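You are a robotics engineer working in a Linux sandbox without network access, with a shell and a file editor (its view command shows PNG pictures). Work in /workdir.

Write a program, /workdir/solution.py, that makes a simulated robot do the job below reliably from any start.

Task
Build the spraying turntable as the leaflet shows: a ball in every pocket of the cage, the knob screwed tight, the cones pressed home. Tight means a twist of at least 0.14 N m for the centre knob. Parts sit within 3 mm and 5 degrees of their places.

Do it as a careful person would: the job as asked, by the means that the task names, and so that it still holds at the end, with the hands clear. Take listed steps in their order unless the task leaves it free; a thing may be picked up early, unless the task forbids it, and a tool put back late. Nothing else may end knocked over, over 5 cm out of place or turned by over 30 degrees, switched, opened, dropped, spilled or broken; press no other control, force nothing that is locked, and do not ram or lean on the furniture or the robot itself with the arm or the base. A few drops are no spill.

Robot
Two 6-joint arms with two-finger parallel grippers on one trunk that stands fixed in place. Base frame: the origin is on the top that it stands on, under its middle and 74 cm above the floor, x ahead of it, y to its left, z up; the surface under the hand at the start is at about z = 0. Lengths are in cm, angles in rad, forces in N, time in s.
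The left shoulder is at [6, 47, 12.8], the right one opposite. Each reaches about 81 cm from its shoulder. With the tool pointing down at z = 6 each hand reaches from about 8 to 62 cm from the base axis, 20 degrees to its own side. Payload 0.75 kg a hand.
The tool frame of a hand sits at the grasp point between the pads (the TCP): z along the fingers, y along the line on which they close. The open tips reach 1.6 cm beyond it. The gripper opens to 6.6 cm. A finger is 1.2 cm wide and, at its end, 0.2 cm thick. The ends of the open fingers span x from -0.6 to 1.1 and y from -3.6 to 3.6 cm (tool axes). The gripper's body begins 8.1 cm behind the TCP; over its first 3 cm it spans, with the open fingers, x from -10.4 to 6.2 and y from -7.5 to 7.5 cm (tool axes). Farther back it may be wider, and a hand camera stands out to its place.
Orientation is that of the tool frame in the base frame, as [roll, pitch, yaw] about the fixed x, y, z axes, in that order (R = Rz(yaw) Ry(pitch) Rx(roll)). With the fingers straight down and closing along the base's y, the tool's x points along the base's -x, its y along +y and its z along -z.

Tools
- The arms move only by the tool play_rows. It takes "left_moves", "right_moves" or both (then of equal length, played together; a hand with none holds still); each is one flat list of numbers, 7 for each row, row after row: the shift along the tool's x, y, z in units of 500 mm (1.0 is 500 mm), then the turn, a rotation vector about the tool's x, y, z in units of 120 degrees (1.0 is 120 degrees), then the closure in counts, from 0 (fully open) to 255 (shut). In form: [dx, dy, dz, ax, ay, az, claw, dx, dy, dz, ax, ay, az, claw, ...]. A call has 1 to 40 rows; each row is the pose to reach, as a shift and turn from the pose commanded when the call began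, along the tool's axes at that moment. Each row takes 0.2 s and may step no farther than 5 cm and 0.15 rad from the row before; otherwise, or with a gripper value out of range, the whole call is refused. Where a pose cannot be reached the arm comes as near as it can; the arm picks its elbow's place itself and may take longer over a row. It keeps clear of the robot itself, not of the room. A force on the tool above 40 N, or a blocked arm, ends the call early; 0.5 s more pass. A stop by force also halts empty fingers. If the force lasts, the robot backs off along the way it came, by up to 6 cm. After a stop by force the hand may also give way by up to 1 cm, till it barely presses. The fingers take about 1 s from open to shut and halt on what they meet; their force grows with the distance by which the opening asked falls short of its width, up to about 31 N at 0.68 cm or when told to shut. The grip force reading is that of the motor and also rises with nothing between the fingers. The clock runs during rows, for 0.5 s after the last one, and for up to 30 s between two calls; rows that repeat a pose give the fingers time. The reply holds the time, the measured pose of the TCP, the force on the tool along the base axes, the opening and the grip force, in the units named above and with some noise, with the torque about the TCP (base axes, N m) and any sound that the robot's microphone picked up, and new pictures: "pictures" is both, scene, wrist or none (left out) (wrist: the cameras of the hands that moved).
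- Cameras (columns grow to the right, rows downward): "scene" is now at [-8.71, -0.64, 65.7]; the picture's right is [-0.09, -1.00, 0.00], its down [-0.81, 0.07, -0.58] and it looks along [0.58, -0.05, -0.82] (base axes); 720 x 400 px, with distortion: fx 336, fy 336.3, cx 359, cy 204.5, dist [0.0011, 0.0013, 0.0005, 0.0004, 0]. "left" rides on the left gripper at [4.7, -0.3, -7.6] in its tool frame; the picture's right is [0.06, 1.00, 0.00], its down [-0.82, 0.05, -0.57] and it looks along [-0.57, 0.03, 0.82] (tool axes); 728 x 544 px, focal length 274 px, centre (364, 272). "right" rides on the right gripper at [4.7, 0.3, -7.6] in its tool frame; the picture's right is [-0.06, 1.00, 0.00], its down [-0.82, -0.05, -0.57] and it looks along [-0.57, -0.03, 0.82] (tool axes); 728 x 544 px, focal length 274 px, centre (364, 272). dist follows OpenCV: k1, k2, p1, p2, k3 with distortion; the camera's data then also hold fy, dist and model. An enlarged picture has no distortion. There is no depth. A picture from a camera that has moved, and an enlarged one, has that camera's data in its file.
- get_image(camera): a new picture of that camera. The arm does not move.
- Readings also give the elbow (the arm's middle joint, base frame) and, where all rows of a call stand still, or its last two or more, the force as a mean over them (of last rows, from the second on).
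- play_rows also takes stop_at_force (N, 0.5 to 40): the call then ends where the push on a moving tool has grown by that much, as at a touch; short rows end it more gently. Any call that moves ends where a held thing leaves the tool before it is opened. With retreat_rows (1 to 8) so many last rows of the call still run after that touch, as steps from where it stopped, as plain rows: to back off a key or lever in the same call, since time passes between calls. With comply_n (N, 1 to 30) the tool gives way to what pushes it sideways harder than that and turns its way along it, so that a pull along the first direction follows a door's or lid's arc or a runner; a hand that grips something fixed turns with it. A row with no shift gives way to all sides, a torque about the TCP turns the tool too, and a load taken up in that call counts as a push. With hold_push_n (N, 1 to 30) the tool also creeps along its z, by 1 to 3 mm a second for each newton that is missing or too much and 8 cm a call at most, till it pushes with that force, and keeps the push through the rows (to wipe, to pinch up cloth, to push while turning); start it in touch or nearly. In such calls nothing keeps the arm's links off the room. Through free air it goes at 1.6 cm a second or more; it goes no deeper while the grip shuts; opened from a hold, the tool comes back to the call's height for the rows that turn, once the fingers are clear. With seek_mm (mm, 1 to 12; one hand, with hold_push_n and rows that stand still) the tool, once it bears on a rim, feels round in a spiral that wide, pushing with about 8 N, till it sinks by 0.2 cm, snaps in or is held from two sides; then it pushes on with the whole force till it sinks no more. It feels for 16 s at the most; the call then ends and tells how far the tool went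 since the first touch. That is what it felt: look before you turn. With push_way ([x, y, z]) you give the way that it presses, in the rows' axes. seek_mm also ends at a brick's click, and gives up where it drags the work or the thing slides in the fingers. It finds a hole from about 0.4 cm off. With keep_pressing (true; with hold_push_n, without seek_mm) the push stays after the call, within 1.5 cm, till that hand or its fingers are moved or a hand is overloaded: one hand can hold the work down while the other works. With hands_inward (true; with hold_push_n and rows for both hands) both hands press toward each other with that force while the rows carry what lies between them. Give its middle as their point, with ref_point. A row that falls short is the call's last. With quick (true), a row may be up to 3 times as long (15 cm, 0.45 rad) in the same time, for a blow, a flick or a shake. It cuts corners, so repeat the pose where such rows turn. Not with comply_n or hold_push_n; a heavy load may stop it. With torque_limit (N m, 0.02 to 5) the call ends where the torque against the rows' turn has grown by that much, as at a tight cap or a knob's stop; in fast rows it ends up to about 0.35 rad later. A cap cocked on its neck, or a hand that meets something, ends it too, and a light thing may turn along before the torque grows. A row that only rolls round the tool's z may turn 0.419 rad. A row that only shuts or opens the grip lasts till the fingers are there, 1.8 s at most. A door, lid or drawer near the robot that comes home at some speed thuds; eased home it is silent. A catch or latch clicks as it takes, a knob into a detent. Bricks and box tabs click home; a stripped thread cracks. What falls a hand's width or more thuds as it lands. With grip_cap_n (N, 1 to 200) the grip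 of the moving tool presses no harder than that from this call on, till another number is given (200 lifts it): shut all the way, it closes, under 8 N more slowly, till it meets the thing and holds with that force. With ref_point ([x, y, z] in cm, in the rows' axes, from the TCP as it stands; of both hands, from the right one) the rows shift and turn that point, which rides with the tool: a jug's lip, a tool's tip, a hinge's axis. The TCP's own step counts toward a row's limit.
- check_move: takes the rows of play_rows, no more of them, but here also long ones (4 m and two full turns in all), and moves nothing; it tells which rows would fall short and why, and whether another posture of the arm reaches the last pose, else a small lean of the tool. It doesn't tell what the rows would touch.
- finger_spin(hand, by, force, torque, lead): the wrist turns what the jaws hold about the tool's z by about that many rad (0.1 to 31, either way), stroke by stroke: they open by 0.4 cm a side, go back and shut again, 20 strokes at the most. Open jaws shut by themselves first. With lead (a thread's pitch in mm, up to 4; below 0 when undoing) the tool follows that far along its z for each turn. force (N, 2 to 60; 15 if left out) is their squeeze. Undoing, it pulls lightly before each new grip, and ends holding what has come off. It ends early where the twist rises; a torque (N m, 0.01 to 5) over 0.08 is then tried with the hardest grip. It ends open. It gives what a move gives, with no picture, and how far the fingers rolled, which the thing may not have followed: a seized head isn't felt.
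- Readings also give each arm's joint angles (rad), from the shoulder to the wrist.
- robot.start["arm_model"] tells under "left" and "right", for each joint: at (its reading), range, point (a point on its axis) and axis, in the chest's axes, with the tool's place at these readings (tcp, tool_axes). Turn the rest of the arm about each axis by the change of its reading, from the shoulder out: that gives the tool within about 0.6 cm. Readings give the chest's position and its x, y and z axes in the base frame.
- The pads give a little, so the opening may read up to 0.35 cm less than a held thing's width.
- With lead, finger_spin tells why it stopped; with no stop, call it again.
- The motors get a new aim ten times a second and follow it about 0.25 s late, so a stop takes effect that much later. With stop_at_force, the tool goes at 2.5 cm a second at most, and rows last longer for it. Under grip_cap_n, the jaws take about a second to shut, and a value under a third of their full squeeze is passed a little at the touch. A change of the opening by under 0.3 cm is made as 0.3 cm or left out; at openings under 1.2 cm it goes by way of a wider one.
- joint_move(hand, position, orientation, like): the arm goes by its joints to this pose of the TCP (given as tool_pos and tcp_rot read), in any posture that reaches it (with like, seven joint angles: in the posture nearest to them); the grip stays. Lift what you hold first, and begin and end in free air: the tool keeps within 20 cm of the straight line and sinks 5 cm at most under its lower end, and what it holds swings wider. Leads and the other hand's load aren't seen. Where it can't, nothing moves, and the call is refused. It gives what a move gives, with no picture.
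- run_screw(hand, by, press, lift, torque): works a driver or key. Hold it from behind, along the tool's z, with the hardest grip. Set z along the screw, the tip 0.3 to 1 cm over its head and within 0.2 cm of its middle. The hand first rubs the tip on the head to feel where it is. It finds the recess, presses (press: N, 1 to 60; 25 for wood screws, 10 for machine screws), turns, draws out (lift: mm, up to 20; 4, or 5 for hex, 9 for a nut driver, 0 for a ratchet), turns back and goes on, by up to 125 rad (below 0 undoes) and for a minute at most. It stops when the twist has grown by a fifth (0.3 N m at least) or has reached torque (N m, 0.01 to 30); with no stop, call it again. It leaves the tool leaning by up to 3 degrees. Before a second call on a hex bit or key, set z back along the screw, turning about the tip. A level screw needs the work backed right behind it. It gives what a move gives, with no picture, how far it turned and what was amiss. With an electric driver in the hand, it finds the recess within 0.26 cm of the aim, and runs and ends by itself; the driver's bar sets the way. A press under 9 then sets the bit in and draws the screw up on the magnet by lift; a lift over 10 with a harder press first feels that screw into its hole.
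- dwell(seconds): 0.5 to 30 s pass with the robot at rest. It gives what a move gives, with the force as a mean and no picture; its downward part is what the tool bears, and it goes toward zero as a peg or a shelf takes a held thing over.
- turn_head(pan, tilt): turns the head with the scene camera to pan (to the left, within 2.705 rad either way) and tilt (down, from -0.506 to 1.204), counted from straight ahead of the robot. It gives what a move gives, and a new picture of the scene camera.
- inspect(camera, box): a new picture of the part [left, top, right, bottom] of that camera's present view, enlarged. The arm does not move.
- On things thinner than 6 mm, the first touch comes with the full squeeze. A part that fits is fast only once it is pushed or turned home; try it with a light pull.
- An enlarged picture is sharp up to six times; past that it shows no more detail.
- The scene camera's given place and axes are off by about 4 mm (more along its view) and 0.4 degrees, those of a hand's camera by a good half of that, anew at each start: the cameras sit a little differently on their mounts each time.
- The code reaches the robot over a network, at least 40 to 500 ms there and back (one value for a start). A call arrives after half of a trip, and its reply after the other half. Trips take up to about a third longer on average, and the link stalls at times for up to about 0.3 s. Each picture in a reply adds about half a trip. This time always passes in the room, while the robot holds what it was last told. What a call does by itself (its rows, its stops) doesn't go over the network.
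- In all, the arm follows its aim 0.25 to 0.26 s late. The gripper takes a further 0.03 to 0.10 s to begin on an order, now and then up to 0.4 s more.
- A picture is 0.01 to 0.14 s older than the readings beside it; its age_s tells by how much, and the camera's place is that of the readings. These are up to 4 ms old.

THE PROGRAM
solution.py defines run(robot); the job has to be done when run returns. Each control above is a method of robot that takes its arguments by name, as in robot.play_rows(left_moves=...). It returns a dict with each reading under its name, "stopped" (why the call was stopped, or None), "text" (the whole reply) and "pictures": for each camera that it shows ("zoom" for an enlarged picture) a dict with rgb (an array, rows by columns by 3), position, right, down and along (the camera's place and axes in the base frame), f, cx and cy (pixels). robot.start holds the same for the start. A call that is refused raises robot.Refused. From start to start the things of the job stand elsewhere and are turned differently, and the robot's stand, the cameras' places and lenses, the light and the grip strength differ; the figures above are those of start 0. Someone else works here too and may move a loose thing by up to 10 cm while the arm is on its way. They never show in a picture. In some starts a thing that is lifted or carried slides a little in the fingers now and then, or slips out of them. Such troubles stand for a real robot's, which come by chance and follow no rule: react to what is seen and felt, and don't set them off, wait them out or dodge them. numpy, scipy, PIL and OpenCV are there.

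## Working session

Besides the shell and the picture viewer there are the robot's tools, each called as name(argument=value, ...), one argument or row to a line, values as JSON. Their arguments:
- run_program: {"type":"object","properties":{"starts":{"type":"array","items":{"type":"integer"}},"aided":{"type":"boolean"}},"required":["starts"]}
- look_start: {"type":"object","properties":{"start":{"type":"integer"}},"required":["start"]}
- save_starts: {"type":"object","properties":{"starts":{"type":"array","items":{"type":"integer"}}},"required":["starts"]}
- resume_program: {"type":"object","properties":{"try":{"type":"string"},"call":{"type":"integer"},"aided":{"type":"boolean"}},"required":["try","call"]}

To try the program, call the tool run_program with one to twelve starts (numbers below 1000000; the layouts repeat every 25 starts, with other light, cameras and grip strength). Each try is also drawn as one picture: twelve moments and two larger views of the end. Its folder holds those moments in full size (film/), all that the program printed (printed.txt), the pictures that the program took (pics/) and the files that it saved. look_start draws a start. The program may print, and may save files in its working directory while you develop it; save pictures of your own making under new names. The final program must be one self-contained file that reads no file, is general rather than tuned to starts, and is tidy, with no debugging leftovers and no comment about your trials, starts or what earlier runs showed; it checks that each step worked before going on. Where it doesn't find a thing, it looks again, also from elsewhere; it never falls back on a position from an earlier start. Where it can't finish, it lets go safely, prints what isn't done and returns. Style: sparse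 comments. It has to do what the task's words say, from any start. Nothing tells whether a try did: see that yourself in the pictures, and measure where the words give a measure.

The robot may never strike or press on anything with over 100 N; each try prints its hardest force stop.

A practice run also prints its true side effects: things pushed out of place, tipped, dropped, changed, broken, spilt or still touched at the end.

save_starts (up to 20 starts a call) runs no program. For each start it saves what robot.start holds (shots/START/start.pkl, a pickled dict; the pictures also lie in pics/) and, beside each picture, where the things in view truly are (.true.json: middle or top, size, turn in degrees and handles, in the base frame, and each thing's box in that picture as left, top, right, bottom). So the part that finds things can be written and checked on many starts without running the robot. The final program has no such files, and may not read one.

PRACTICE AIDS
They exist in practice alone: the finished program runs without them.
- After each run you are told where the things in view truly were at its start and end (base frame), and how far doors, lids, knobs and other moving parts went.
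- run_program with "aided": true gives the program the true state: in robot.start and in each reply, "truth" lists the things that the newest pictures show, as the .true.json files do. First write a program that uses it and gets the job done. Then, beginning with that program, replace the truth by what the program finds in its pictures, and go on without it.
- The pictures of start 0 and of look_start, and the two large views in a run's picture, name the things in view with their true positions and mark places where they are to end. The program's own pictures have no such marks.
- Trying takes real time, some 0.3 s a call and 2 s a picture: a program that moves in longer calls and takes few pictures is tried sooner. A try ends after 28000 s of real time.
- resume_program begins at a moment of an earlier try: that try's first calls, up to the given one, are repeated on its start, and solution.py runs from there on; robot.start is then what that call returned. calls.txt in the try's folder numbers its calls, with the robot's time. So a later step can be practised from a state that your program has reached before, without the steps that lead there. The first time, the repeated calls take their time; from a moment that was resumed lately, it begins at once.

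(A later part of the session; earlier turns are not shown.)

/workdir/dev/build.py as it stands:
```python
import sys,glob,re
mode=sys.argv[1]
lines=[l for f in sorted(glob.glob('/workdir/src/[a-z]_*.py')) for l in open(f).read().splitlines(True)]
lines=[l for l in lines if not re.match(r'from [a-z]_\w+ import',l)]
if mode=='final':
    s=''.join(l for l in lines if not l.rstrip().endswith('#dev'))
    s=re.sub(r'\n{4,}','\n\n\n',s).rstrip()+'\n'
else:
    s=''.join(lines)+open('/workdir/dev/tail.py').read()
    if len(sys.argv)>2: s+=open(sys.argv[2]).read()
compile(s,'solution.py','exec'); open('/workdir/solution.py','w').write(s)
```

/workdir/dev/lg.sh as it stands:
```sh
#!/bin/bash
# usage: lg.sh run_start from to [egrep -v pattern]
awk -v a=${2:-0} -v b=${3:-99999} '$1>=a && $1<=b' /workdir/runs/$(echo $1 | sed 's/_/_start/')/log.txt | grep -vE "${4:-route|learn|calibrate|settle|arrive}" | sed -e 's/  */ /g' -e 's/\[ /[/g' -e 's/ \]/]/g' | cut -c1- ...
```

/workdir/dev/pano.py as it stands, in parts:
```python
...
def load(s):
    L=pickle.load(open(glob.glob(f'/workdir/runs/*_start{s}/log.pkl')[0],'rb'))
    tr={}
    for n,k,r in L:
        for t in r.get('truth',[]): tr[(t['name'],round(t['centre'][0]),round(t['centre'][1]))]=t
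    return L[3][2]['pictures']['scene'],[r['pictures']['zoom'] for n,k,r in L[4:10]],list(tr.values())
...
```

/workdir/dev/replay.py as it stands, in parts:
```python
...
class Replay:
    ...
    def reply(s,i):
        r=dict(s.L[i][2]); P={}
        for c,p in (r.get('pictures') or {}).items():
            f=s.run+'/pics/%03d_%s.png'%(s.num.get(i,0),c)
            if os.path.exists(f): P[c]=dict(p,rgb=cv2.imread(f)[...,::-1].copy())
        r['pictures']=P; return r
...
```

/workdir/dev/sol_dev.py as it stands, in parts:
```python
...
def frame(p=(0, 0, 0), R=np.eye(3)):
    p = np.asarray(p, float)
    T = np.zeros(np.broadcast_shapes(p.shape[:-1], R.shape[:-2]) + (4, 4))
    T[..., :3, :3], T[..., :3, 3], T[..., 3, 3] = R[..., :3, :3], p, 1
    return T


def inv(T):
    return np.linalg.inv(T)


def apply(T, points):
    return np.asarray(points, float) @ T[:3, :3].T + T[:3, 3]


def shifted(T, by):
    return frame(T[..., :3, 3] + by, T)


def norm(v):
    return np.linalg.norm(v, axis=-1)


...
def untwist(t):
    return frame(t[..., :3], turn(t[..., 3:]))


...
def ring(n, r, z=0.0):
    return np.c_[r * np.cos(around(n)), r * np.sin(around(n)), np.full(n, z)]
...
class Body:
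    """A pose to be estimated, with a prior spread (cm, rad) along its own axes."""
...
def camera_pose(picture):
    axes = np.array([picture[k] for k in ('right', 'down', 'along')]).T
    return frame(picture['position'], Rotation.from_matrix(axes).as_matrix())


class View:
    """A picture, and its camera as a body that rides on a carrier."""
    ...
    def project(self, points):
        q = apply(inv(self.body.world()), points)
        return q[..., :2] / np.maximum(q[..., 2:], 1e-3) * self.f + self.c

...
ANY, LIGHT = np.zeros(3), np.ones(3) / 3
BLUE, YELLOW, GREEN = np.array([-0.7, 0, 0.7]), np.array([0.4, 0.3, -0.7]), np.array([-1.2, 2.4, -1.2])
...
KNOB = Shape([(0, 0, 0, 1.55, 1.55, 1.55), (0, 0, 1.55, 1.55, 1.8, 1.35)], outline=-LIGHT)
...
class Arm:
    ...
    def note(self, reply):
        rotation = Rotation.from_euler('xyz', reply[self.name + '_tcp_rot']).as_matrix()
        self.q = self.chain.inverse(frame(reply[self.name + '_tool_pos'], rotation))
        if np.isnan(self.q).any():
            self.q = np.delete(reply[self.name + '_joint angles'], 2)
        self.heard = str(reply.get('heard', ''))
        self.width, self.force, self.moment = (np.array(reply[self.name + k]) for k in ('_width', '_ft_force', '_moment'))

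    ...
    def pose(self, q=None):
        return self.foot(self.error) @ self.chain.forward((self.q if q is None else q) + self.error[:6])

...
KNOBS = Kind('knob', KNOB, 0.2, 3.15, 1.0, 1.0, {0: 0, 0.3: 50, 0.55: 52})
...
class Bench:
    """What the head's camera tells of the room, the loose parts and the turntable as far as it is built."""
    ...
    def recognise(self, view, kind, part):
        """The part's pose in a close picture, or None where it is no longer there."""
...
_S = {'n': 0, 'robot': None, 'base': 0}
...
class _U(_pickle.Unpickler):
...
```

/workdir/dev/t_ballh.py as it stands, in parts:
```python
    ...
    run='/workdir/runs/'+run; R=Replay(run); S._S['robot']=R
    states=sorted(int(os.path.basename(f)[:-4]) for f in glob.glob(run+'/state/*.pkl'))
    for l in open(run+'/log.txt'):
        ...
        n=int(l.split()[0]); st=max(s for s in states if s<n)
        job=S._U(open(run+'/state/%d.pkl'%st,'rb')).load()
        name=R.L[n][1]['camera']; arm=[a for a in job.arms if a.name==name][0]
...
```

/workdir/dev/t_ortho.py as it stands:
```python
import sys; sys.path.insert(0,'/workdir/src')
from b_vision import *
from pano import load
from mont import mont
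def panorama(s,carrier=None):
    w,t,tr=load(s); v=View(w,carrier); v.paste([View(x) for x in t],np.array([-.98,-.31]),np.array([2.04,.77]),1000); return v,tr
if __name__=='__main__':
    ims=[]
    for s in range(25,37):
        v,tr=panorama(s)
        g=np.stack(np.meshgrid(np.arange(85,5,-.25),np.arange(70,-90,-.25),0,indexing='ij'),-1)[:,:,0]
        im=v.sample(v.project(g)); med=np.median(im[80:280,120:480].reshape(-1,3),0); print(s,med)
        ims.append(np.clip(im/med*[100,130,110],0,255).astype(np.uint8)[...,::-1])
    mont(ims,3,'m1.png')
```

View /workdir/dev/m1.png

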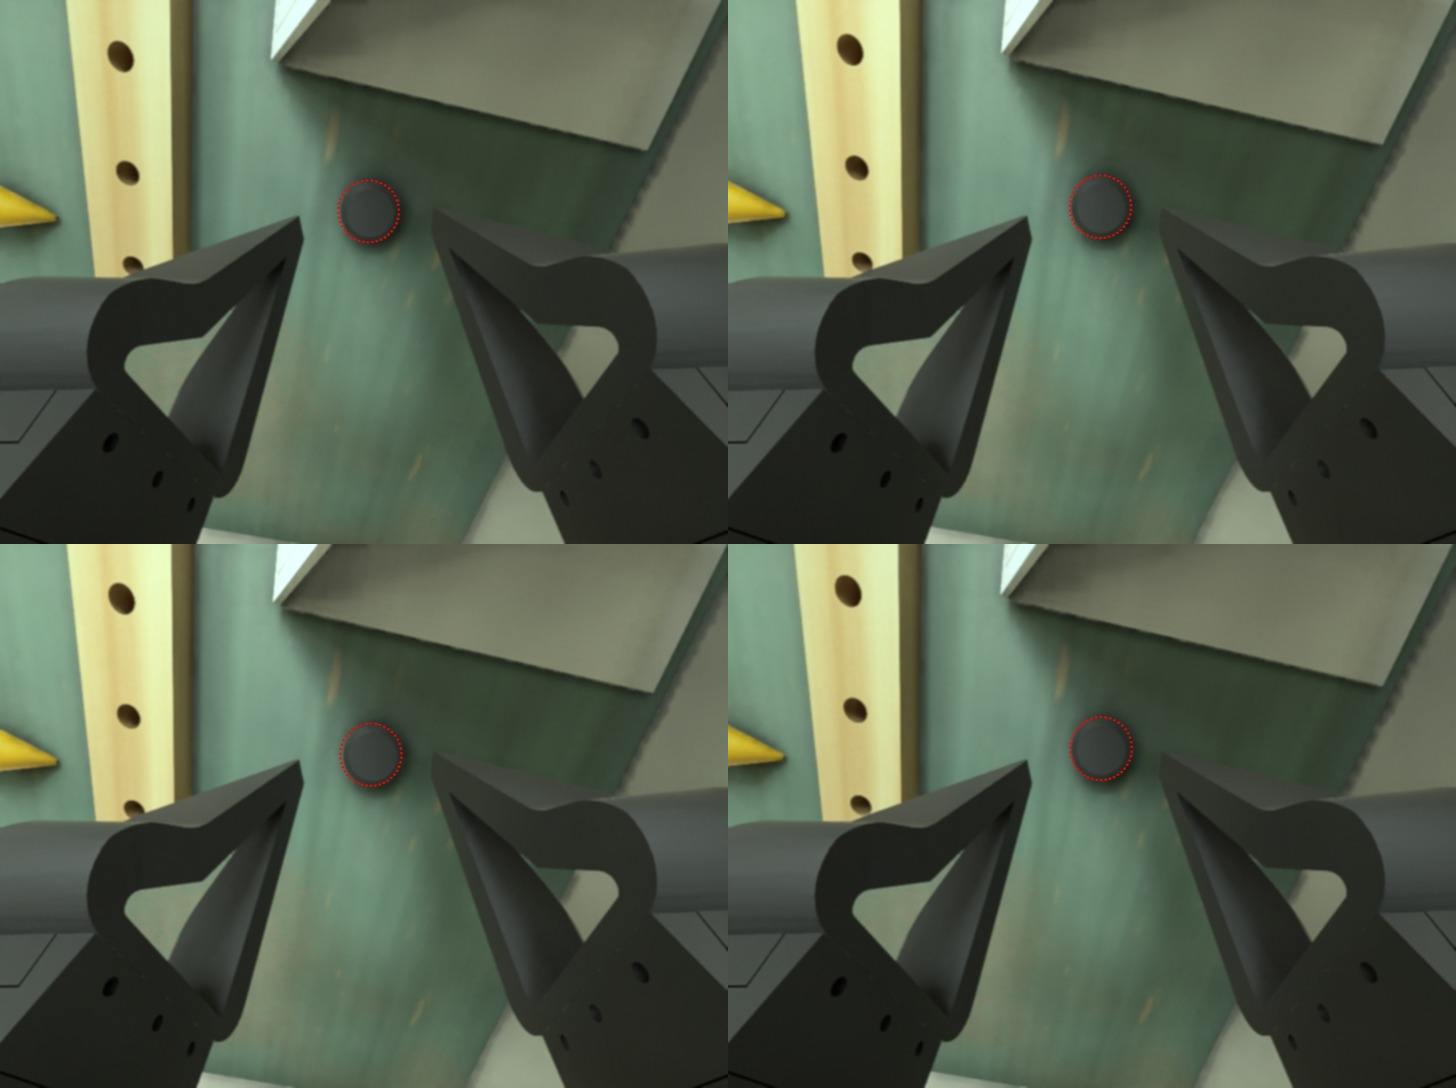

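```bash
cd /workdir && cat dev/replay.py dev/guard.py; python3 dev/build.py dev && cp solution.py dev/sol_dev.py; grep -h "knob seen" runs/03[0-4]*/log.txt | head -50; grep -c . runs/034_start17/log.txt
```

```text
"""Offline replay of a try's replies (pictures from pics/)."""
import pickle,glob,os,cv2,numpy as np
class Replay:
    class Refused(Exception): pass
    def __init__(s,run,at=0):
        s.L=pickle.load(open(run+'/log.pkl','rb')); s.run=run; s.k=at
        nums=sorted({int(os.path.basename(f).split('_')[0]) for f in glob.glob(run+'/pics/*.png')})
        s.off=0
        withp=[i for i,(n,k,r) in enumerate(s.L) if r.get('pictures') and i>0]
        s.num=dict(zip(withp[::-1],nums[::-1])); s.num[0]=0
        s.start=s.reply(0)
    def reply(s,i):
        r=dict(s.L[i][2]); P={}
        for c,p in (r.get('pictures') or {}).items():
            f=s.run+'/pics/%03d_%s.png'%(s.num.get(i,0),c)
            if os.path.exists(f): P[c]=dict(p,rgb=cv2.imread(f)[...,::-1].copy())
        r['pictures']=P; return r
    def __getattr__(s,name):
        def call(**k):
            s.k+=1
            assert s.L[s.k][0]==name,(s.k,s.L[s.k][0],name)
            return s.reply(s.k)
        return call
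import os, sys, threading, time, traceback, pickle
class Guard:
    """Development wrapper: logs the calls and kills the try if it hangs."""
    def __init__(s, robot, total=2400, idle=120):
        s.robot, s.start, s.Refused = robot, robot.start, robot.Refused
        s.t0 = s.last = time.time(); s.busy = False; s.log = [('start', {}, robot.start)]
        main = threading.current_thread().ident
        def watch():
            while True:
                time.sleep(2)
                now = time.time()
                if now - s.t0 > total or (not s.busy and now - s.last > idle):
                    print('WATCHDOG', ''.join(traceback.format_stack(sys._current_frames()[main])[-6:]), flush=True)
                    s.save(); os._exit(3)
        threading.Thread(target=watch, daemon=True).start()
    def save(s):
        pickle.dump(s.log, open('log.pkl', 'wb'))
    def __getattr__(s, name):
        def call(**k):
            s.busy = True
            try: r = getattr(s.robot, name)(**k)
            finally: s.busy = False; s.last = time.time()
            s.log.append((name, k, r)); return r
        return call
27 knob seen 0.93 [ 0.06 -0.01 0.04] [0. 0. 1.] [0. 0. 1.]
27 knob seen 0.93 [ 0.1 -0.1 -0.04] [0. 0. 1.] [0. 0. 1.]
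276 knob seen 0.49 [ 0.28 -0.25 -0.02] [0. 0. 1.] [0. 0. 1.]
291 knob seen 0.90 [-0.02 0.08 -0. ] [0. 0. 1.] [0. 0. 1.]
235 knob seen 0.83 [ 0.06 -0.04 -0.03] [0. 0. 1.] [0. 0. 1.]
260 knob seen 0.96 [ 0.02 -0.11 0.02] [0. 0. 1.] [0. 0. 1.]
264 knob seen 0.08 [ 2.08 -0.39 0. ] [0. 0. 1.] [0. 0. 1.]
276 knob seen 0.91 [-0.01 0.02 -0.07] [0. 0. 1.] [0. 0. 1.]
288 knob seen 0.81 [ 0.11 0.07 -0.04] [0. 0. 1.] [0. 0. 1.]
263 knob seen 0.80 [ 0.08 -0.02 -0.07] [0. 0. 1.] [0. 0. 1.]
236 knob seen 0.93 [ 0.01 -0.07 -0.01] [0. 0. 1.] [0. 0. 1.]
233 knob seen 0.74 [ 0.08 -0. 0. ] [0. 0. 1.] [0. 0. 1.]
243 knob seen 0.88 [ 0.07 -0.04 0.03] [0. 0. 1.] [0. 0. 1.]
226 knob seen 0.80 [ 0.12 0.05 -0.05] [0. 0. 1.] [0. 0. 1.]
236 knob seen 0.95 [ 0.2 -0.1 -0.03] [0. 0. 1.] [0. 0. 1.]
238 knob seen 0.83 [ 0.02 -0.06 -0.01] [0. 0. 1.] [0. 0. 1.]
248 knob seen 0.76 [ 0.31 0.04 -0.06] [0. 0. 1.] [0. 0. 1.]
251 knob seen 0.86 [ 0.08 0.04 -0.05] [0. 0. 1.] [0. 0. 1.]
264 knob seen 0.95 [ 0.16 0. -0. ] [0. 0. 1.] [0. 0. 1.]
228 knob seen 0.26 [ 0.37 -0.56 -0. ] [0. 0. 1.] [0. 0. 1.]
240 knob seen 0.27 [ 0.36 -0.24 -0. ] [0. 0. 1.] [0. 0. 1.]
252 knob seen 0.36 [ 0.42 -0.24 0. ] [0. 0. 1.] [0. 0. 1.]
264 knob seen 0.29 [ 0.29 -0.3 -0. ] [0. 0. 1.] [0. 0. 1.]
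246 knob seen 0.77 [ 0.01 -0.06 -0.04] [0. 0. 1.] [0. 0. 1.]
227 knob seen 0.78 [ 0.09 0.03 -0.04] [0. 0. 1.] [0. 0. 1.]
238 knob seen 0.82 [ 0.12 -0.18 -0. ] [0. 0. 1.] [0. 0. 1.]
238 knob seen 0.79 [-0.01 0.01 -0.04] [0. 0. 1.] [0. 0. 1.]
230 knob seen 0.98 [ 0.04 0.03 -0.05] [0. 0. 1.] [0. 0. 1.]
262 knob seen 0.88 [ 0.06 -0.05 -0.03] [0. 0. 1.] [0. 0. 1.]
393
```

```bash
cd /workdir && cat > dev/t_knob.py <<'EOF'
import sys,glob,os,re,pickle
sys.path.insert(0,'/workdir/dev'); os.chdir('/tmp')
import numpy as np, sol_dev as S
from replay import Replay
from sol_dev import *
np.set_printoptions(precision=2,suppress=True,linewidth=200)
S.say=lambda *a:None
cases=[]
for run in sorted(glob.glob('/workdir/runs/03[14]_*')):
    R=Replay(run); S._S['robot']=R
    states=sorted(int(os.path.basename(f)[:-4]) for f in glob.glob(run+'/state/*.pkl'))
    for l in open(run+'/log.txt'):
        if 'knob seen' not in l: continue
        n=int(l.split()[0]); st=max(s for s in states if s<n)
        job=S._U(open(run+'/state/%d.pkl'%st,'rb')).load()
        name=R.L[n][1]['camera']; arm=[a for a in job.arms if a.name==name][0]
        arm.note(R.L[n-1][2]); R.k=n-1
        pic=R.reply(n)['pictures'][name]
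        hand=Body(arm.pose()); view=View(pic,hand,camera_pose(pic)@inv(arm.camera)@inv(untwist(arm.error[12:])),arm.gains)
        T=R.L[n][2]['truth']; T=T['things'] if isinstance(T,dict) else T
        tip=apply(arm.pose(),4*Z)
        ks=[np.array(t['centre']) for t in T if 'knob' in t['name']]
        c=min(ks or [tip],key=lambda c:norm(c-tip))
        cases.append((os.path.basename(run),n,view,c,min(job.bench.loose[KNOBS] or [frame(c*[1,1,0])],key=lambda T:norm(T[:3,3]-tip))))
pickle.dump(cases,open('/tmp/knobcases.pkl','wb'))
tiles=[]
for r,n,v,c,g in cases:
    u=v.project(c).astype(int); u=np.clip(u,60,[660,480]); im=np.clip(v.rgb[u[1]-55:u[1]+55,u[0]-55:u[0]+55]*1.6,0,255).astype(np.uint8)
    tiles.append(cv2.resize(im,None,fx=2,fy=2)[...,::-1])
while len(tiles)%7: tiles.append(tiles[0]*0)
cv2.imwrite('/workdir/dev/m1.png',np.vstack([np.hstack(tiles[i:i+7]) for i in range(0,len(tiles),7)]))
print([(r,n) for r,n,*_ in cases])
EOF
timeout 500 python3 dev/t_knob.py
```

```text
[('031_start15', 276), ('031_start15', 291), ('031_start2', 235), ('031_start21', 260), ('031_start24', 264), ('031_start24', 276), ('031_start24', 288), ('031_start6', 263), ('031_start9', 236), ('034_start0', 233), ('034_start1', 243), ('034_start10', 226), ('034_start10', 236), ('034_start13', 238), ('034_start13', 248), ('034_start14', 251), ('034_start14', 264), ('034_start17', 228), ('034_start17', 240), ('034_start17', 252), ('034_start17', 264), ('034_start18', 246), ('034_start19', 227), ('034_start19', 238), ('034_start20', 238), ('034_start22', 230), ('034_start4', 262)]
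```

View /workdir/dev/m1.png

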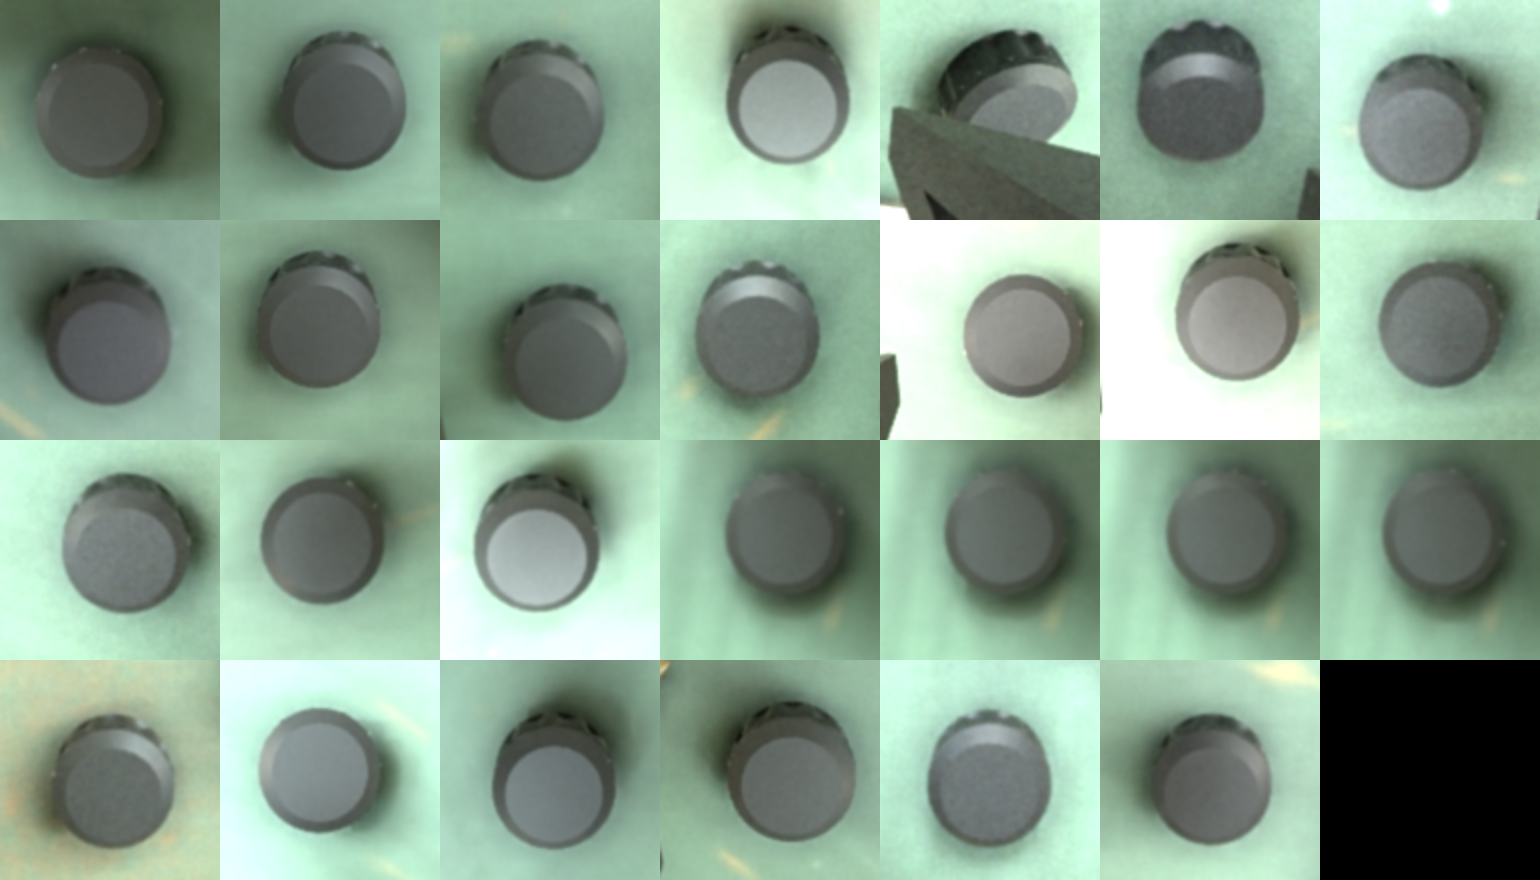

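```bash
cd /workdir && cat > dev/t_knob2.py <<'EOF'
import sys,glob,os,re,pickle
sys.path.insert(0,'/workdir/dev'); os.chdir('/tmp')
import numpy as np, sol_dev as S
from sol_dev import *
np.set_printoptions(precision=2,suppress=True,linewidth=200)
out=[]
S.say=lambda *a:out.append(a)
cases=pickle.load(open('/tmp/knobcases.pkl','rb'))
b=Bench.__new__(Bench)
for r,n,v,c,g in cases:
    line='%s %d '%(r[4:],n)
    for cue in (-LIGHT,-LIGHT-0.5*GREEN,-LIGHT-GREEN):
        KNOB.outline=cue
        T=b.recognise(v,KNOBS,g); sh=out[-1][2]; d=out[-1][3]+g[:3,3]-c
        f=[]
        for o in ring(6,5):
            b.recognise(v,KNOBS,shifted(g,o)); f.append(out[-1][2])
        line+='| %.2f %s F%.2f '%(sh,(d[:2]*10).round(0),max(f))
    print(line)
EOF
timeout 500 python3 dev/t_knob2.py
```

```text
start15 276 | 0.49 [-0. -2.] F0.33 | 0.42 [-0. -2.] F0.39 | 0.42 [-2.  0.] F0.44 
start15 291 | 0.30 [ 491. -162.] F0.50 | 0.35 [ 514. -164.] F0.50 | 0.35 [ 515. -167.] F0.45 
start2 235 | 0.83 [ 0. -3.] F0.24 | 0.91 [ 0. -3.] F0.24 | 0.97 [ 0. -3.] F0.26 
start21 260 | 0.96 [-4. -4.] F0.26 | 0.96 [-4. -4.] F0.24 | 0.96 [-4. -4.] F0.19 
start24 264 | 0.08 [ 19. -67.] F0.30 | 0.17 [ 21. -65.] F0.29 | 0.20 [ 21. -65.] F0.30 
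start24 276 | 0.91 [-4.  3.] F0.32 | 0.92 [-4.  3.] F0.25 | 0.91 [-4.  3.] F0.29 
start24 288 | 0.00 [324. -31.] F0.00 | 0.00 [324. -31.] F0.00 | 0.00 [324. -31.] F0.00 
start6 263 | 0.80 [2. 1.] F0.22 | 0.80 [2. 1.] F0.22 | 0.81 [2. 1.] F0.22 
start9 236 | 0.93 [-3. -3.] F0.23 | 0.98 [-3. -3.] F0.25 | 1.00 [-3. -3.] F0.26 
start0 233 | 0.74 [6. 3.] F0.29 | 0.84 [6. 3.] F0.33 | 0.91 [6. 3.] F0.35 
start1 243 | 0.88 [-3. -3.] F0.30 | 0.95 [-3. -3.] F0.29 | 0.98 [-3. -3.] F0.30 
start10 226 | 0.80 [ 2. -8.] F0.30 | 0.80 [ 2. -8.] F0.30 | 0.82 [ 2. -8.] F0.34 
start10 236 | 0.00 [307. -46.] F0.00 | 0.00 [307. -46.] F0.00 | 0.00 [307. -46.] F0.00 
start13 238 | 0.83 [ 2. -2.] F0.33 | 0.86 [ 2. -2.] F0.33 | 0.86 [ 2. -2.] F0.35 
start13 248 | 0.00 [330.  17.] F0.00 | 0.00 [330.  17.] F0.00 | 0.00 [330.  17.] F0.00 
start14 251 | 0.86 [3. 2.] F0.26 | 0.86 [3. 2.] F0.26 | 0.90 [3. 2.] F0.26 
start14 264 | 0.00 [284. -88.] F0.00 | 0.00 [284. -88.] F0.00 | 0.00 [284. -88.] F0.00 
start17 228 | 0.26 [5. 0.] F0.23 | 0.44 [3. 6.] F0.26 | 0.61 [3. 6.] F0.31 
start17 240 | 0.27 [5. 3.] F0.21 | 0.29 [6. 4.] F0.25 | 0.64 [3. 6.] F0.34 
start17 252 | 0.36 [5. 3.] F0.21 | 0.40 [3. 6.] F0.21 | 0.57 [3. 6.] F0.25 
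start17 264 | 0.29 [4. 3.] F0.22 | 0.45 [2. 5.] F0.22 | 0.62 [2. 5.] F0.31 
start18 246 | 0.77 [ 4. -0.] F0.28 | 0.81 [ 4. -0.] F0.29 | 0.82 [ 4. -0.] F0.33 
start19 227 | 0.78 [-2.  3.] F0.19 | 0.85 [-2.  3.] F0.20 | 0.88 [-2.  3.] F0.22 
start19 238 | 0.00 [307. 145.] F0.00 | 0.00 [307. 145.] F0.00 | 0.00 [307. 145.] F0.00 
start20 238 | 0.79 [-3.  4.] F0.21 | 0.81 [-3.  4.] F0.23 | 0.82 [-3.  4.] F0.32 
start22 230 | 0.98 [ 0. -3.] F0.31 | 1.00 [ 0. -3.] F0.43 | 1.00 [ 0. -3.] F0.50 
start4 262 | 0.88 [3. 1.] F0.29 | 0.95 [3. 1.] F0.28 | 0.96 [3. 1.] F0.29 
```

```bash
cd /workdir && W=200 dev/lg.sh 034_16 0 60 "arrive|settle|learn|calibrate|route" | head -40; cat dev/t_find.py | head -60; ls shots
```

```text
0 ===== round clock 0.00 real 0.02
9 disc base 0.86 [32.99 -11.5 0.91]
9 disc cage 0.87 [14.61 17.66 0.56]
9 disc platter 0.89 [32.58 -37.05 1.]
10 watch 0.89 [0.29 0.13 0. 0. 0. 0.]
10 survey [32.68 -11.25 0.] {'cage': array([[14.2 , 17.94, 0.]]), 'platter': array([[32.2 , -36.85, 0.]]), 'ball': array([[49.95, -9.89, 1.25], [47.2 , -1.99, 1.25], [46.21, -14.84, 1.25], [32.75, 19.
42 ===== the cage on the base clock 97.40 real 71.60
42 plan cage 2.76 left [14.2 17.94 0.] lean 0.25 False
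45 cage seen 0.81 [0.01 -0.04 0.02] [-0. 0. 1.] [0. 0. 1.]
48 grip 3.91 [-0.1 0.04 2.67]
49 carry 0.08 0 [0.17 -0.17 -0.97]
49 SETBACK a pose is out of reach 
49 ===== round clock 116.30 real 83.26
58 disc cage 0 None
58 disc base 0.86 [32.67 -11.26 0.]
58 disc cage 0 None
58 disc platter 0.91 [32.22 -36.85 0.]
59 watch 0.89 [0.13 0.04 0. 0. 0. 0.]
59 survey [32.68 -11.25 0.] {'cage': array([], dtype=float64), 'platter': array([[32.22, -36.85, 0.]]), 'ball': array([[49.95, -9.89, 1.25], [47.2 , -1.99, 1.25], [32.75, 19.63, 1.25], [46.33, -14.67,
59 ===== the cage on the base clock 124.20 real 108.21
59 carry 0.08 0 [0.17 -0.17 -0.97]
59 SETBACK a pose is out of reach 
59 ===== round clock 124.20 real 108.25
import sys,time; sys.path.insert(0,'/workdir/src')
from c_finding import *
import c_finding
from t_ortho import panorama,mont
np.set_printoptions(suppress=True,precision=2,linewidth=200)
ims=[]
for s in map(int,sys.argv[1:]):
    cam=Body(frame([-8.66,0,65.73]),(.4,.4,.4,.007,.007,.007))
    from pano import load
    w,t,tr=load(s); v=View(w,cam,cam.T); v.paste([View(x) for x in t],np.array([-.98,-.31]),np.array([2.04,.77]),1000)
    t0=time.time(); top=TopView(v); fixed=top.walls(); top.rule_out(fixed); fixed+=top.leaflets(); top.rule_out(fixed[2:]); t1=time.time()
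    sp=cam.spread.copy(); cam.spread[:]=0; D={}; txt=''
    for name,sh,n in (('base',BASE,1),('cage',CAGE,8),('platter',PLATTER,4)):
        G=[frame(p*[1,1,0],about(Z,a)) for p in top.discs(sh) for a in (np.arange(0,2*np.pi/n-.01,.26) if n>1 else [0])]
        q,T=best_fit([v],sh,G,(2,2,1,.01,.01,.5),(12,8,5,3)); D[name]=(sh,Body(frame(T[:3,3]*[1,1,0],swing(T[:3,2],Z)@T[:3,:3]),FLAT)); txt+=' %s %.2f'%(name[0],q)+(str([g[:2,3] for g in G]) if q<.2 else '')
    cam.spread[:]=sp; q=fit([(v,sh,b) for sh,b in D.values()],(10,6,3,2,2)); cam.spread[:]=0; t2=time.time()
    top=TopView(v); fixed=top.walls(); top.rule_out(fixed); fixed+=top.leaflets()
    own=[Block((6,y),(0,0),14,14) for y in (47,-47)]
    top.rule_out(fixed+own+[Block(b.T[:3,3],(0,0),sh.solids[0,3],1.4) for sh,b in D.values()]+[Block(D['base'][1].T[:3,3],(0,0),1.2,8)])
    cl=top.clutter(); t3=time.time()
    out={}
    for name,f in (('steel ball',top.balls),('centre knob',top.knobs),('paint cone',lambda:top.cones([b for b in cl if b.top<2]))):
        SHARES.clear(); f(); out[name]=list(SHARES)
    print(s,'%.2f'%min(q),[(inv(b.back)[:2,3].astype(int).tolist()) for b in fixed[2:]],end='')
    for name,F in out.items():
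        truth=[x for x in tr if x['name']==name]; line=[]
        for q,T in F:
            c=apply(T,[0,0,{'s':0,'c':.9,'p':2.65}[name[0]]])
            x=min(truth,key=lambda x:norm(v.at_height(c,x['centre'][2])-x['centre'])); e=norm(v.at_height(c,x['centre'][2])-x['centre'])
            line.append('%d%s'%(100*q,'' if e<2 else 'F%s'%c[:2].astype(int))+('/%d:%d'%(np.degrees(np.arccos(np.clip(T[2,2],-1,1))),x['tilt']) if name[0]=='p' else ''))
        print(' |',' '.join(line),end='')
    print()
    im=np.dstack([top.b,top.g,top.r])*np.where(top.free,1,.6)[...,None]
    for b in cl+fixed: im[abs(b.distance(top.points*[1,1,0]))<.12]=(0,0,255)
    ims.append(np.clip(im,0,255).astype(np.uint8)[::-1,::-1])
mont(ims[:6],3,'m1.png',.4)
0
1
10
11
12
13
14
15
16
17
18
19
2
20
21
22
23
24
3
4
5
6
7
8
9
```

```bash
cd /workdir && W=220 dev/lg.sh 034_22 330 352 "learn" | head -50; echo ------; W=250 dev/lg.sh 034_22 612 690 "arrive|settle|route|hover" | head -70
```

```text
330 twist 0.22 0.18
332 twist 0.18 0.22
334 twist 0.15 0.23
336 twist 0.11 0.26
338 twist 0.07 0.21
340 twist 0.03 0.26
342 twist -0.01 0.26
344 twist -0.05 0.25
345 SETBACK the left arm stopped in row 10 (left hand): the held thing left the tool; the commanded pose is now the measured one 
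345 ===== round clock 601.80 real 570.76
347 route left [36. 50. 32.] 0.00 [-0.13 -0.16 1.44 0.04 1.86 -0.01]
348 arrive left [26.3 6.15 14.17 -24.31 -3.29 23.59] [-1. -1. 1. 0.47 1. 1.] [0. 15.4 15.19 34.18 28.65 0.] None [0. -0.6 -0.58 0.02 -0.01 0.]
------
613 watch 0.69 [0.62 0.05 0. 0. 0. 0.8]
614 aim [0.57 0.76 0.91 0.76 0.6 0. 0.94 0.94 0.91 0.99] hand [0.61 0.34 -0.05 -0.07 -0.12 -0.12] stack [-0.03 0.06 0.17 -0.09 -0.09 0.01] grip [0.13 0.02 -0.14 0.03 0.2 0.04]
620 enter 0.20 [-0.25 -0.19 0.14] [-10.6 -10.1 1.2]
621 enter 0.55 [-0.03 -0.62 0.45] [-1.2 -2.1 5.]
622 enter 0.85 [1.09 -1.68 2.2] [-4.6 -4.9 5.8]
624 watch 0.70 [-0.15 -0.46 0. 0. 0. 0.69]
625 aim [0.62 0.75 0.92 0.76 0.62 0. 0.66 0.94 0.91 1.] hand [3.71 1.35 -3.18 -0.09 -0.06 -0.44] stack [-0.01 0.03 0.1 -0.11 -0.05 -0.05] grip [-0.11 0. 0.11 0.01 0.01 0.02]
630 enter 0.20 [-0.09 -0.35 -2.8] [-2.9 -2.8 5.]
631 enter 0.55 [0.22 -0.96 -1.19] [-7. -6.4 5.5]
632 enter 0.85 [0.25 -1.11 -1.11] [0.6 0.3 8.5]
634 watch 0.66 [-0.21 -0.04 0. 0. 0. -0.42]
635 aim [0.65 0.74 0.89 0.68 0.65 0. 0.87 0.9 0.93 0.99] hand [0.26 0.28 -0.38 0.02 -0.07 -0.15] stack [0.01 0.03 0.14 -0.11 -0.13 0.01] grip [-0.02 0.03 -0.07 -0.02 -0.19 -0.02]
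641 enter 0.20 [0.81 -1.93 -2.13] [-6.3 -5.1 0.8]
642 enter 0.55 [1.31 -1.35 0.67] [-10.2 -11.5 1.4]
643 enter 0.85 [1.26 -1.38 0.86] [-5.1 -5.1 3.1]
645 watch 0.71 [0.47 0.23 0. 0. -0. 1.69]
646 aim [0.62 0.76 0.89 0.78 0.53 0. 0.92 0.95 0.92 1.] hand [1.04 0.45 -0.61 -0.06 -0.03 -0.2] stack [-0.04 0.07 0.17 -0.11 -0.08 -0.01] grip [0.13 0.01 0.21 0.05 -2.19 0.06]
652 enter 0.20 [-0.17 0.26 -0.46] [2.9 2.1 3.9]
653 enter 0.55 [0.1 -0.39 1.17] [-3.9 -4. 4.9]
654 enter 0.85 [0.16 -0.39 2.13] [-8.4 -8.1 5.9]
656 watch 0.70 [-0.4 -0.02 -0. 0. 0. 0.26]
657 aim [0.6 0.76 0.9 0.78 0.53 0. 0.9 0.97 0.92 0.99] hand [0.78 0.24 -0.23 -0. -0.11 -0.2] stack [-0. 0.03 0.13 -0.1 -0.09 -0.01] grip [0.14 0.06 -0.25 -0.03 0.18 -0.05]
658 enter 0.20 [1.33 0.1 -0.96] [-8.7 -7.6 2.8]
659 enter 0.55 [1.13 -0.35 -0.97] [3.1 1.5 4.6]
660 enter 0.85 [-0.56 -0.86 1.23] [-4.6 -5.4 4.9]
662 watch 0.70 [-0.27 -0.01 0. 0. 0. -0.33]
663 aim [0.61 0.76 0.9 0.75 0.52 0. 0.93 0.95 0.95 1.] hand [1.2 0.18 -0.19 0.06 -0.11 -0.21] stack [-0.01 0.04 0.15 -0.1 -0.08 -0.02] grip [0.09 -0.02 -0.11 -0. 0.14 -0.]
669 enter 0.20 [-0.17 -0.9 0.11] [-6.4 -6.8 3.5]
670 enter 0.55 [-0.3 -1.01 0.51] [-4.7 -4.8 4.9]
671 enter 0.85 [0.3 -1.88 1.68] [-9.7 -9.7 5.6]
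672 SETBACK the cone does not go into its socket 
672 ===== round clock 1143.70 real 1377.94
681 disc platter 0.66 [32.02 -1.25 3.9]
682 watch 0.86 [0.12 -0.04 0. 0. 0. -0.21]
682 seat knob 0 0.98 [0.09 0.09 -0.66] 0.97342336 72.10019
682 seat cone 0 0.05 [0.11 -0.08 9.63] 1.1076032 255.95622
682 seat cone 1 1.00 [0.49 -0.27 -1.] 0.19248477 170.3776
682 seat cone 2 0.99 [0.33 -0.44 -0.98] 0.17239454 189.21107
682 seat cone 3 0.95 [0.17 -0.36 0.05] 0.22092718 190.66568
682 survey [32.03 -1.24 3.9] {'ball': array([], dtype=float64), 'knob': array([], dtype=float64), 'cone': array([], dtype=float64)}
682 ===== the cones pressed home clock 1151.00 real 1395.19
682 ===== cone clock 1151.00 real 1395.20
682 carry 1.37 0 [-0.5 0.64 -0.59]
684 watch 0.70 [-0.03 0.02 0. 0. 0. 0.01]
685 aim [0.58 0.77 0.95 0.72 0.55 0.41 0. 1. 0.99 0.93] hand [0.88 1.23 0.41 -0.14 0.22 0.02] stack [-0.07 0.07 0.2 -0.04 -0.03 0.01] grip [-0.1 -0.08 0.06 0.09 0.88 0.13]
```

```bash
cd /workdir && cat dev/tr.py; W=250 dev/lg.sh 034_22 560 614 "arrive|route|survey|seat" | cut -c1-210 | head -40; W=200 dev/lg.sh 034_22 683 720 "arrive|route|survey|seat" | head -30
```

```text
"""usage: tr.py run_start from to side [name]: calls, tool pose, truth of the nearest such thing"""
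import sys,pickle,numpy as np
from scipy.spatial.transform import Rotation
np.set_printoptions(precision=1,suppress=True)
L=pickle.load(open('/workdir/runs/%s/log.pkl'%sys.argv[1].replace('_','_start'),'rb')); a,b=int(sys.argv[2]),int(sys.argv[3]); side=sys.argv[4]; name=sys.argv[5] if len(sys.argv)>5 else ''
off=int(sys.argv[6]) if len(sys.argv)>6 else 0
p=None
for i,(n,k,r) in enumerate(L):
    i+=off
    if side+'_tool_pos' in r: p=np.array(r[side+'_tool_pos'])
    if a<=i<=b:
        T=r.get('truth') or []; T=T['things'] if isinstance(T,dict) else T
        c=sorted([t for t in T if name in t['name'] and 'block' not in t['name'] and 'board' not in t['name']],key=lambda t:np.linalg.norm(t['centre']-p))[:1]
        m=k.get(side+'_moves')
        print(i,n[:5],len(m)//7 if m else '',r.get('clock',''),p,r.get(side+'_width',''),r.get(side+'_ft_force',''),[(t['centre'],t.get('tilt')) for t in c],r.get('heard',''),(r.get('stopped') or '')[:50])
560 watch 0.62 [-0.5 -0.03 0. 0. 0. -0.32]
563 settle [-0.28 -0.06 -1.14] [-1.37 5.37 -6.31 4.68 5.58 -2.41]
565 press 6 [-2.4 -3.7 9.4] [0.1 -0.45 0.17] [0.18 2.19 -4.69 -1.72 5.85 -0.03] 2.44 
566 press 9 [2.1 5.3 16.8] [0.33 0.08 0.37] [0.27 1.67 -3.81 -1.98 2.4 1.05] 2.44 
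567 press 12 [-4.5 -10.5 15.2] [0.55 -0.08 0.67] [-0.04 -5.53 9.42 -2.4 -8.54 2.14] 2.44 
568 press 15 [-3.7 -8.9 16.] [0.76 0.47 4.37] [-0.04 -1.91 -8.77 -2.38 6.13 2.95] 2.44 snap
569 press 0 [1.8 4.4 3.5] [0.22 -0.09 4.17] [0.34 0.5 -0.27 -1.97 0.08 1.23] 2.44 
571 ===== cone clock 973.90 real 1096.97
571 relay 35.16 18.59
571 plan cone 18.59 left [45.09 3.76 1.3] lean 1.90 [14.9 -12.09 1.3]
574 cone seen 1.00 [0.04 -0.07 -0.12] [0.78 -0.63 0.] [0.78 -0.63 0.]
577 settle [-2.07 2.51 -3.45] [-0.29 -1. 11.31 -1.44 -0.37 -3.23]
578 settle [-2.04 2.43 -3.44] [0.55 -0.67 10.23 -4.58 0.22 -0.27]
579 settle [-1.86 2.38 -3.32] [-2.09 4.92 -1.67 1.17 15.05 7.39]
580 grip 2.48 [2.27 0.13 0.5]
581 carry 0.00 0 [0.17 -0.29 -0.94]
585 plan cone 1.52 right [14.9 -12.09 1.3] lean 0.90 False
589 cone seen 0.92 [3.24 -0.52 0.77] [-0.04 -0.92 -0.38] [0.5 -0.87 0.]
589 plan cone 4.79 right [18.14 -12.62 2.07] lean 0.90 False
591 cone seen 1.00 [0. 0.1 -0.03] [-0.04 -0.92 -0.38] [-0.04 -0.92 -0.38]
594 grip 2.44 [-1.2 -0.13 2.02]
595 carry 0.00 0 [-0.45 0.65 -0.62]
597 watch 0.73 [0.42 0.4 -0. 0. 0. 1.25]
598 aim [0.56 0.77 0.88 0.78 0.7 0.03 0.9 0.94 0.94 1.] hand [0.07 0.33 0.01 0.03 -0.14 -0.02] stack [-0.02 0.04 0.14 -0.1 -0.11 -0.01] grip [0.42 -0.15 -2.5 -0.2 1.33 -0.25]
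599 settle [1.8 -0.25 0.75] [-1.97 0.89 -5.13 -2.29 0.86 -1.92]
600 settle [-1.4 0.21 1.14] [1.94 -5.56 9.49 1.66 -4.91 -5.63]
601 settle [-0.81 0.4 0.68] [0.92 -2.14 7.14 4.14 -5.03 -3.75]
602 settle [-0.35 0.09 0.4] [-0.17 -0.52 3.55 3.6 -1.72 -2.21]
602 hover [-0.66 -0.19 -3.13]
603 enter 0.20 [0.74 -0.92 0.43] [-8.7 -9.1 1.1]
604 enter 0.55 [1.08 -0.68 1.02] [3.4 2.8 2.5]
605 enter 0.85 [1.5 -1.2 2.48] [-5.5 -6.1 5.2]
607 watch 0.68 [-0.58 -0.05 0. 0. -0. -0.45]
608 aim [0.56 0.75 0.94 0.76 0.63 0. 0.96 0.94 0.94 0.99] hand [1.07 0.28 -0.54 -0.07 -0.06 -0.22] stack [0. 0.02 0.12 -0.11 -0.1 0.02] grip [-0.05 -0.12 0.18 0.02 -1.67 0.03]
608 hover [0.05 -0.18 -3.74]
609 enter 0.20 [-1.67 -1.34 -5.94] [1.5 1.7 3.]
610 enter 0.55 [-0.24 -0.99 -0.41] [-4.7 -5. 2.5]
611 enter 0.85 [-0.21 -1.02 0.59] [-6.1 -5.8 3.4]
613 watch 0.69 [0.62 0.05 0. 0. 0. 0.8]
614 aim [0.57 0.76 0.91 0.76 0.6 0. 0.94 0.94 0.91 0.99] hand [0.61 0.34 -0.05 -0.07 -0.12 -0.12] stack [-0.03 0.06 0.17 -0.09 -0.09 0.01] grip [0.13 0.02 -0.14 0.03 0.2 0.04]
684 watch 0.70 [-0.03 0.02 0. 0. 0. 0.01]
685 aim [0.58 0.77 0.95 0.72 0.55 0.41 0. 1. 0.99 0.93] hand [0.88 1.23 0.41 -0.14 0.22 0.02] stack [-0.07 0.07 0.2 -0.04 -0.03 0.01] grip [-0.1 -0.08 0.06 0.09 0.88 0.13]
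686 settle [-0.55 -1.57 -0.72] [-0.5 -3.84 7.51 -4.05 0.58 -7.45]
687 settle [-0.96 -1. -0.32] [0.73 -6.24 8.45 -3.58 -1.22 0.36]
688 settle [0.3 0.62 0.27] [0.52 0.06 -2.13 0.1 -1.34 1.13]
689 settle [0.47 0.8 1.28] [0.52 -0.02 -3.32 0.24 -1.41 4.63]
690 settle [0.36 0.7 0.98] [0.48 0.3 -3.81 0.09 -0.32 4.79]
690 hover [0.04 0.41 -2.54]
691 enter 0.20 [-0.98 0.27 0.17] [-10.6 -9.6 1.4]
692 enter 0.55 [-0.96 0.39 0.87] [-8.8 -8.3 3.1]
693 enter 0.85 [-0.7 -0.47 1.41] [-5.6 -7.3 5.2]
695 watch 0.69 [-0.27 0.23 0. 0. 0. -1.63]
696 aim [0.58 0.75 0.93 0.78 0.6 0.41 0. 1. 0.96 0.91] hand [0.46 0.68 -0.01 0.06 0.04 -0.01] stack [-0.06 0.06 0.18 -0.03 -0.04 -0.02] grip [-0.18 -0.03 0.12 -0.05 0.35 -0.07]
697 settle [0.16 -0.83 -2.47] [-0.43 -1.99 10.44 -1.62 -7.29 -7.9]
698 settle [-0.25 -0.57 -1.23] [-0.02 -1.62 6.33 -0.95 -3.31 -0.4]
699 settle [0.47 0.32 0.31] [0.14 -0.3 -0.96 -0.62 -1.97 2.74]
699 hover [0.15 0.04 -3.21]
700 enter 0.20 [-1.05 1.03 0.6] [4.5 3.3 3.2]
701 enter 0.55 [-1.09 0.95 1.56] [-6.6 -7.3 4.1]
702 enter 0.85 [-0.98 0.85 1.85] [0.4 -0.5 6.4]
704 watch 0.67 [0.07 -0.03 -0. 0. 0. -1.86]
705 aim [0.61 0.75 0.92 0.78 0.57 0.27 0. 0.98 0.96 0.95] hand [1.16 0.23 -0.2 -0.01 0.03 -0.04] stack [-0.06 0.05 0.17 -0.03 -0.04 -0.01] grip [-0.08 -0.01 0.02 -0.02 -0.02 -0.03]
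706 settle [-1.81 0.95 -0.14] [2.53 2.18 -2. 2.61 3.3 -0.49]
707 settle [0.09 -0.76 -0.33] [-1.99 2.62 -2.63 2.16 6.01 -2.59]
708 settle [-1.01 1.6 1.48] [4. -3.15 -1.55 -2.33 -2.66 4.13]
709 settle [2.04 -0.45 1.58] [-2.27 -5.52 3.95 -1.29 -6.14 -5.96]
710 settle [-1.04 0.17 -0.94] [0.82 6.65 -8.63 0.06 8.79 5.91]
710 hover [-1.36 -0.11 -4.47]
711 enter 0.20 [-1.75 0.28 -1.1] [-10.4 -9.1 3.]
712 enter 0.55 [-2.04 -0.21 -1.14] [-10.6 -9.8 3.5]
```

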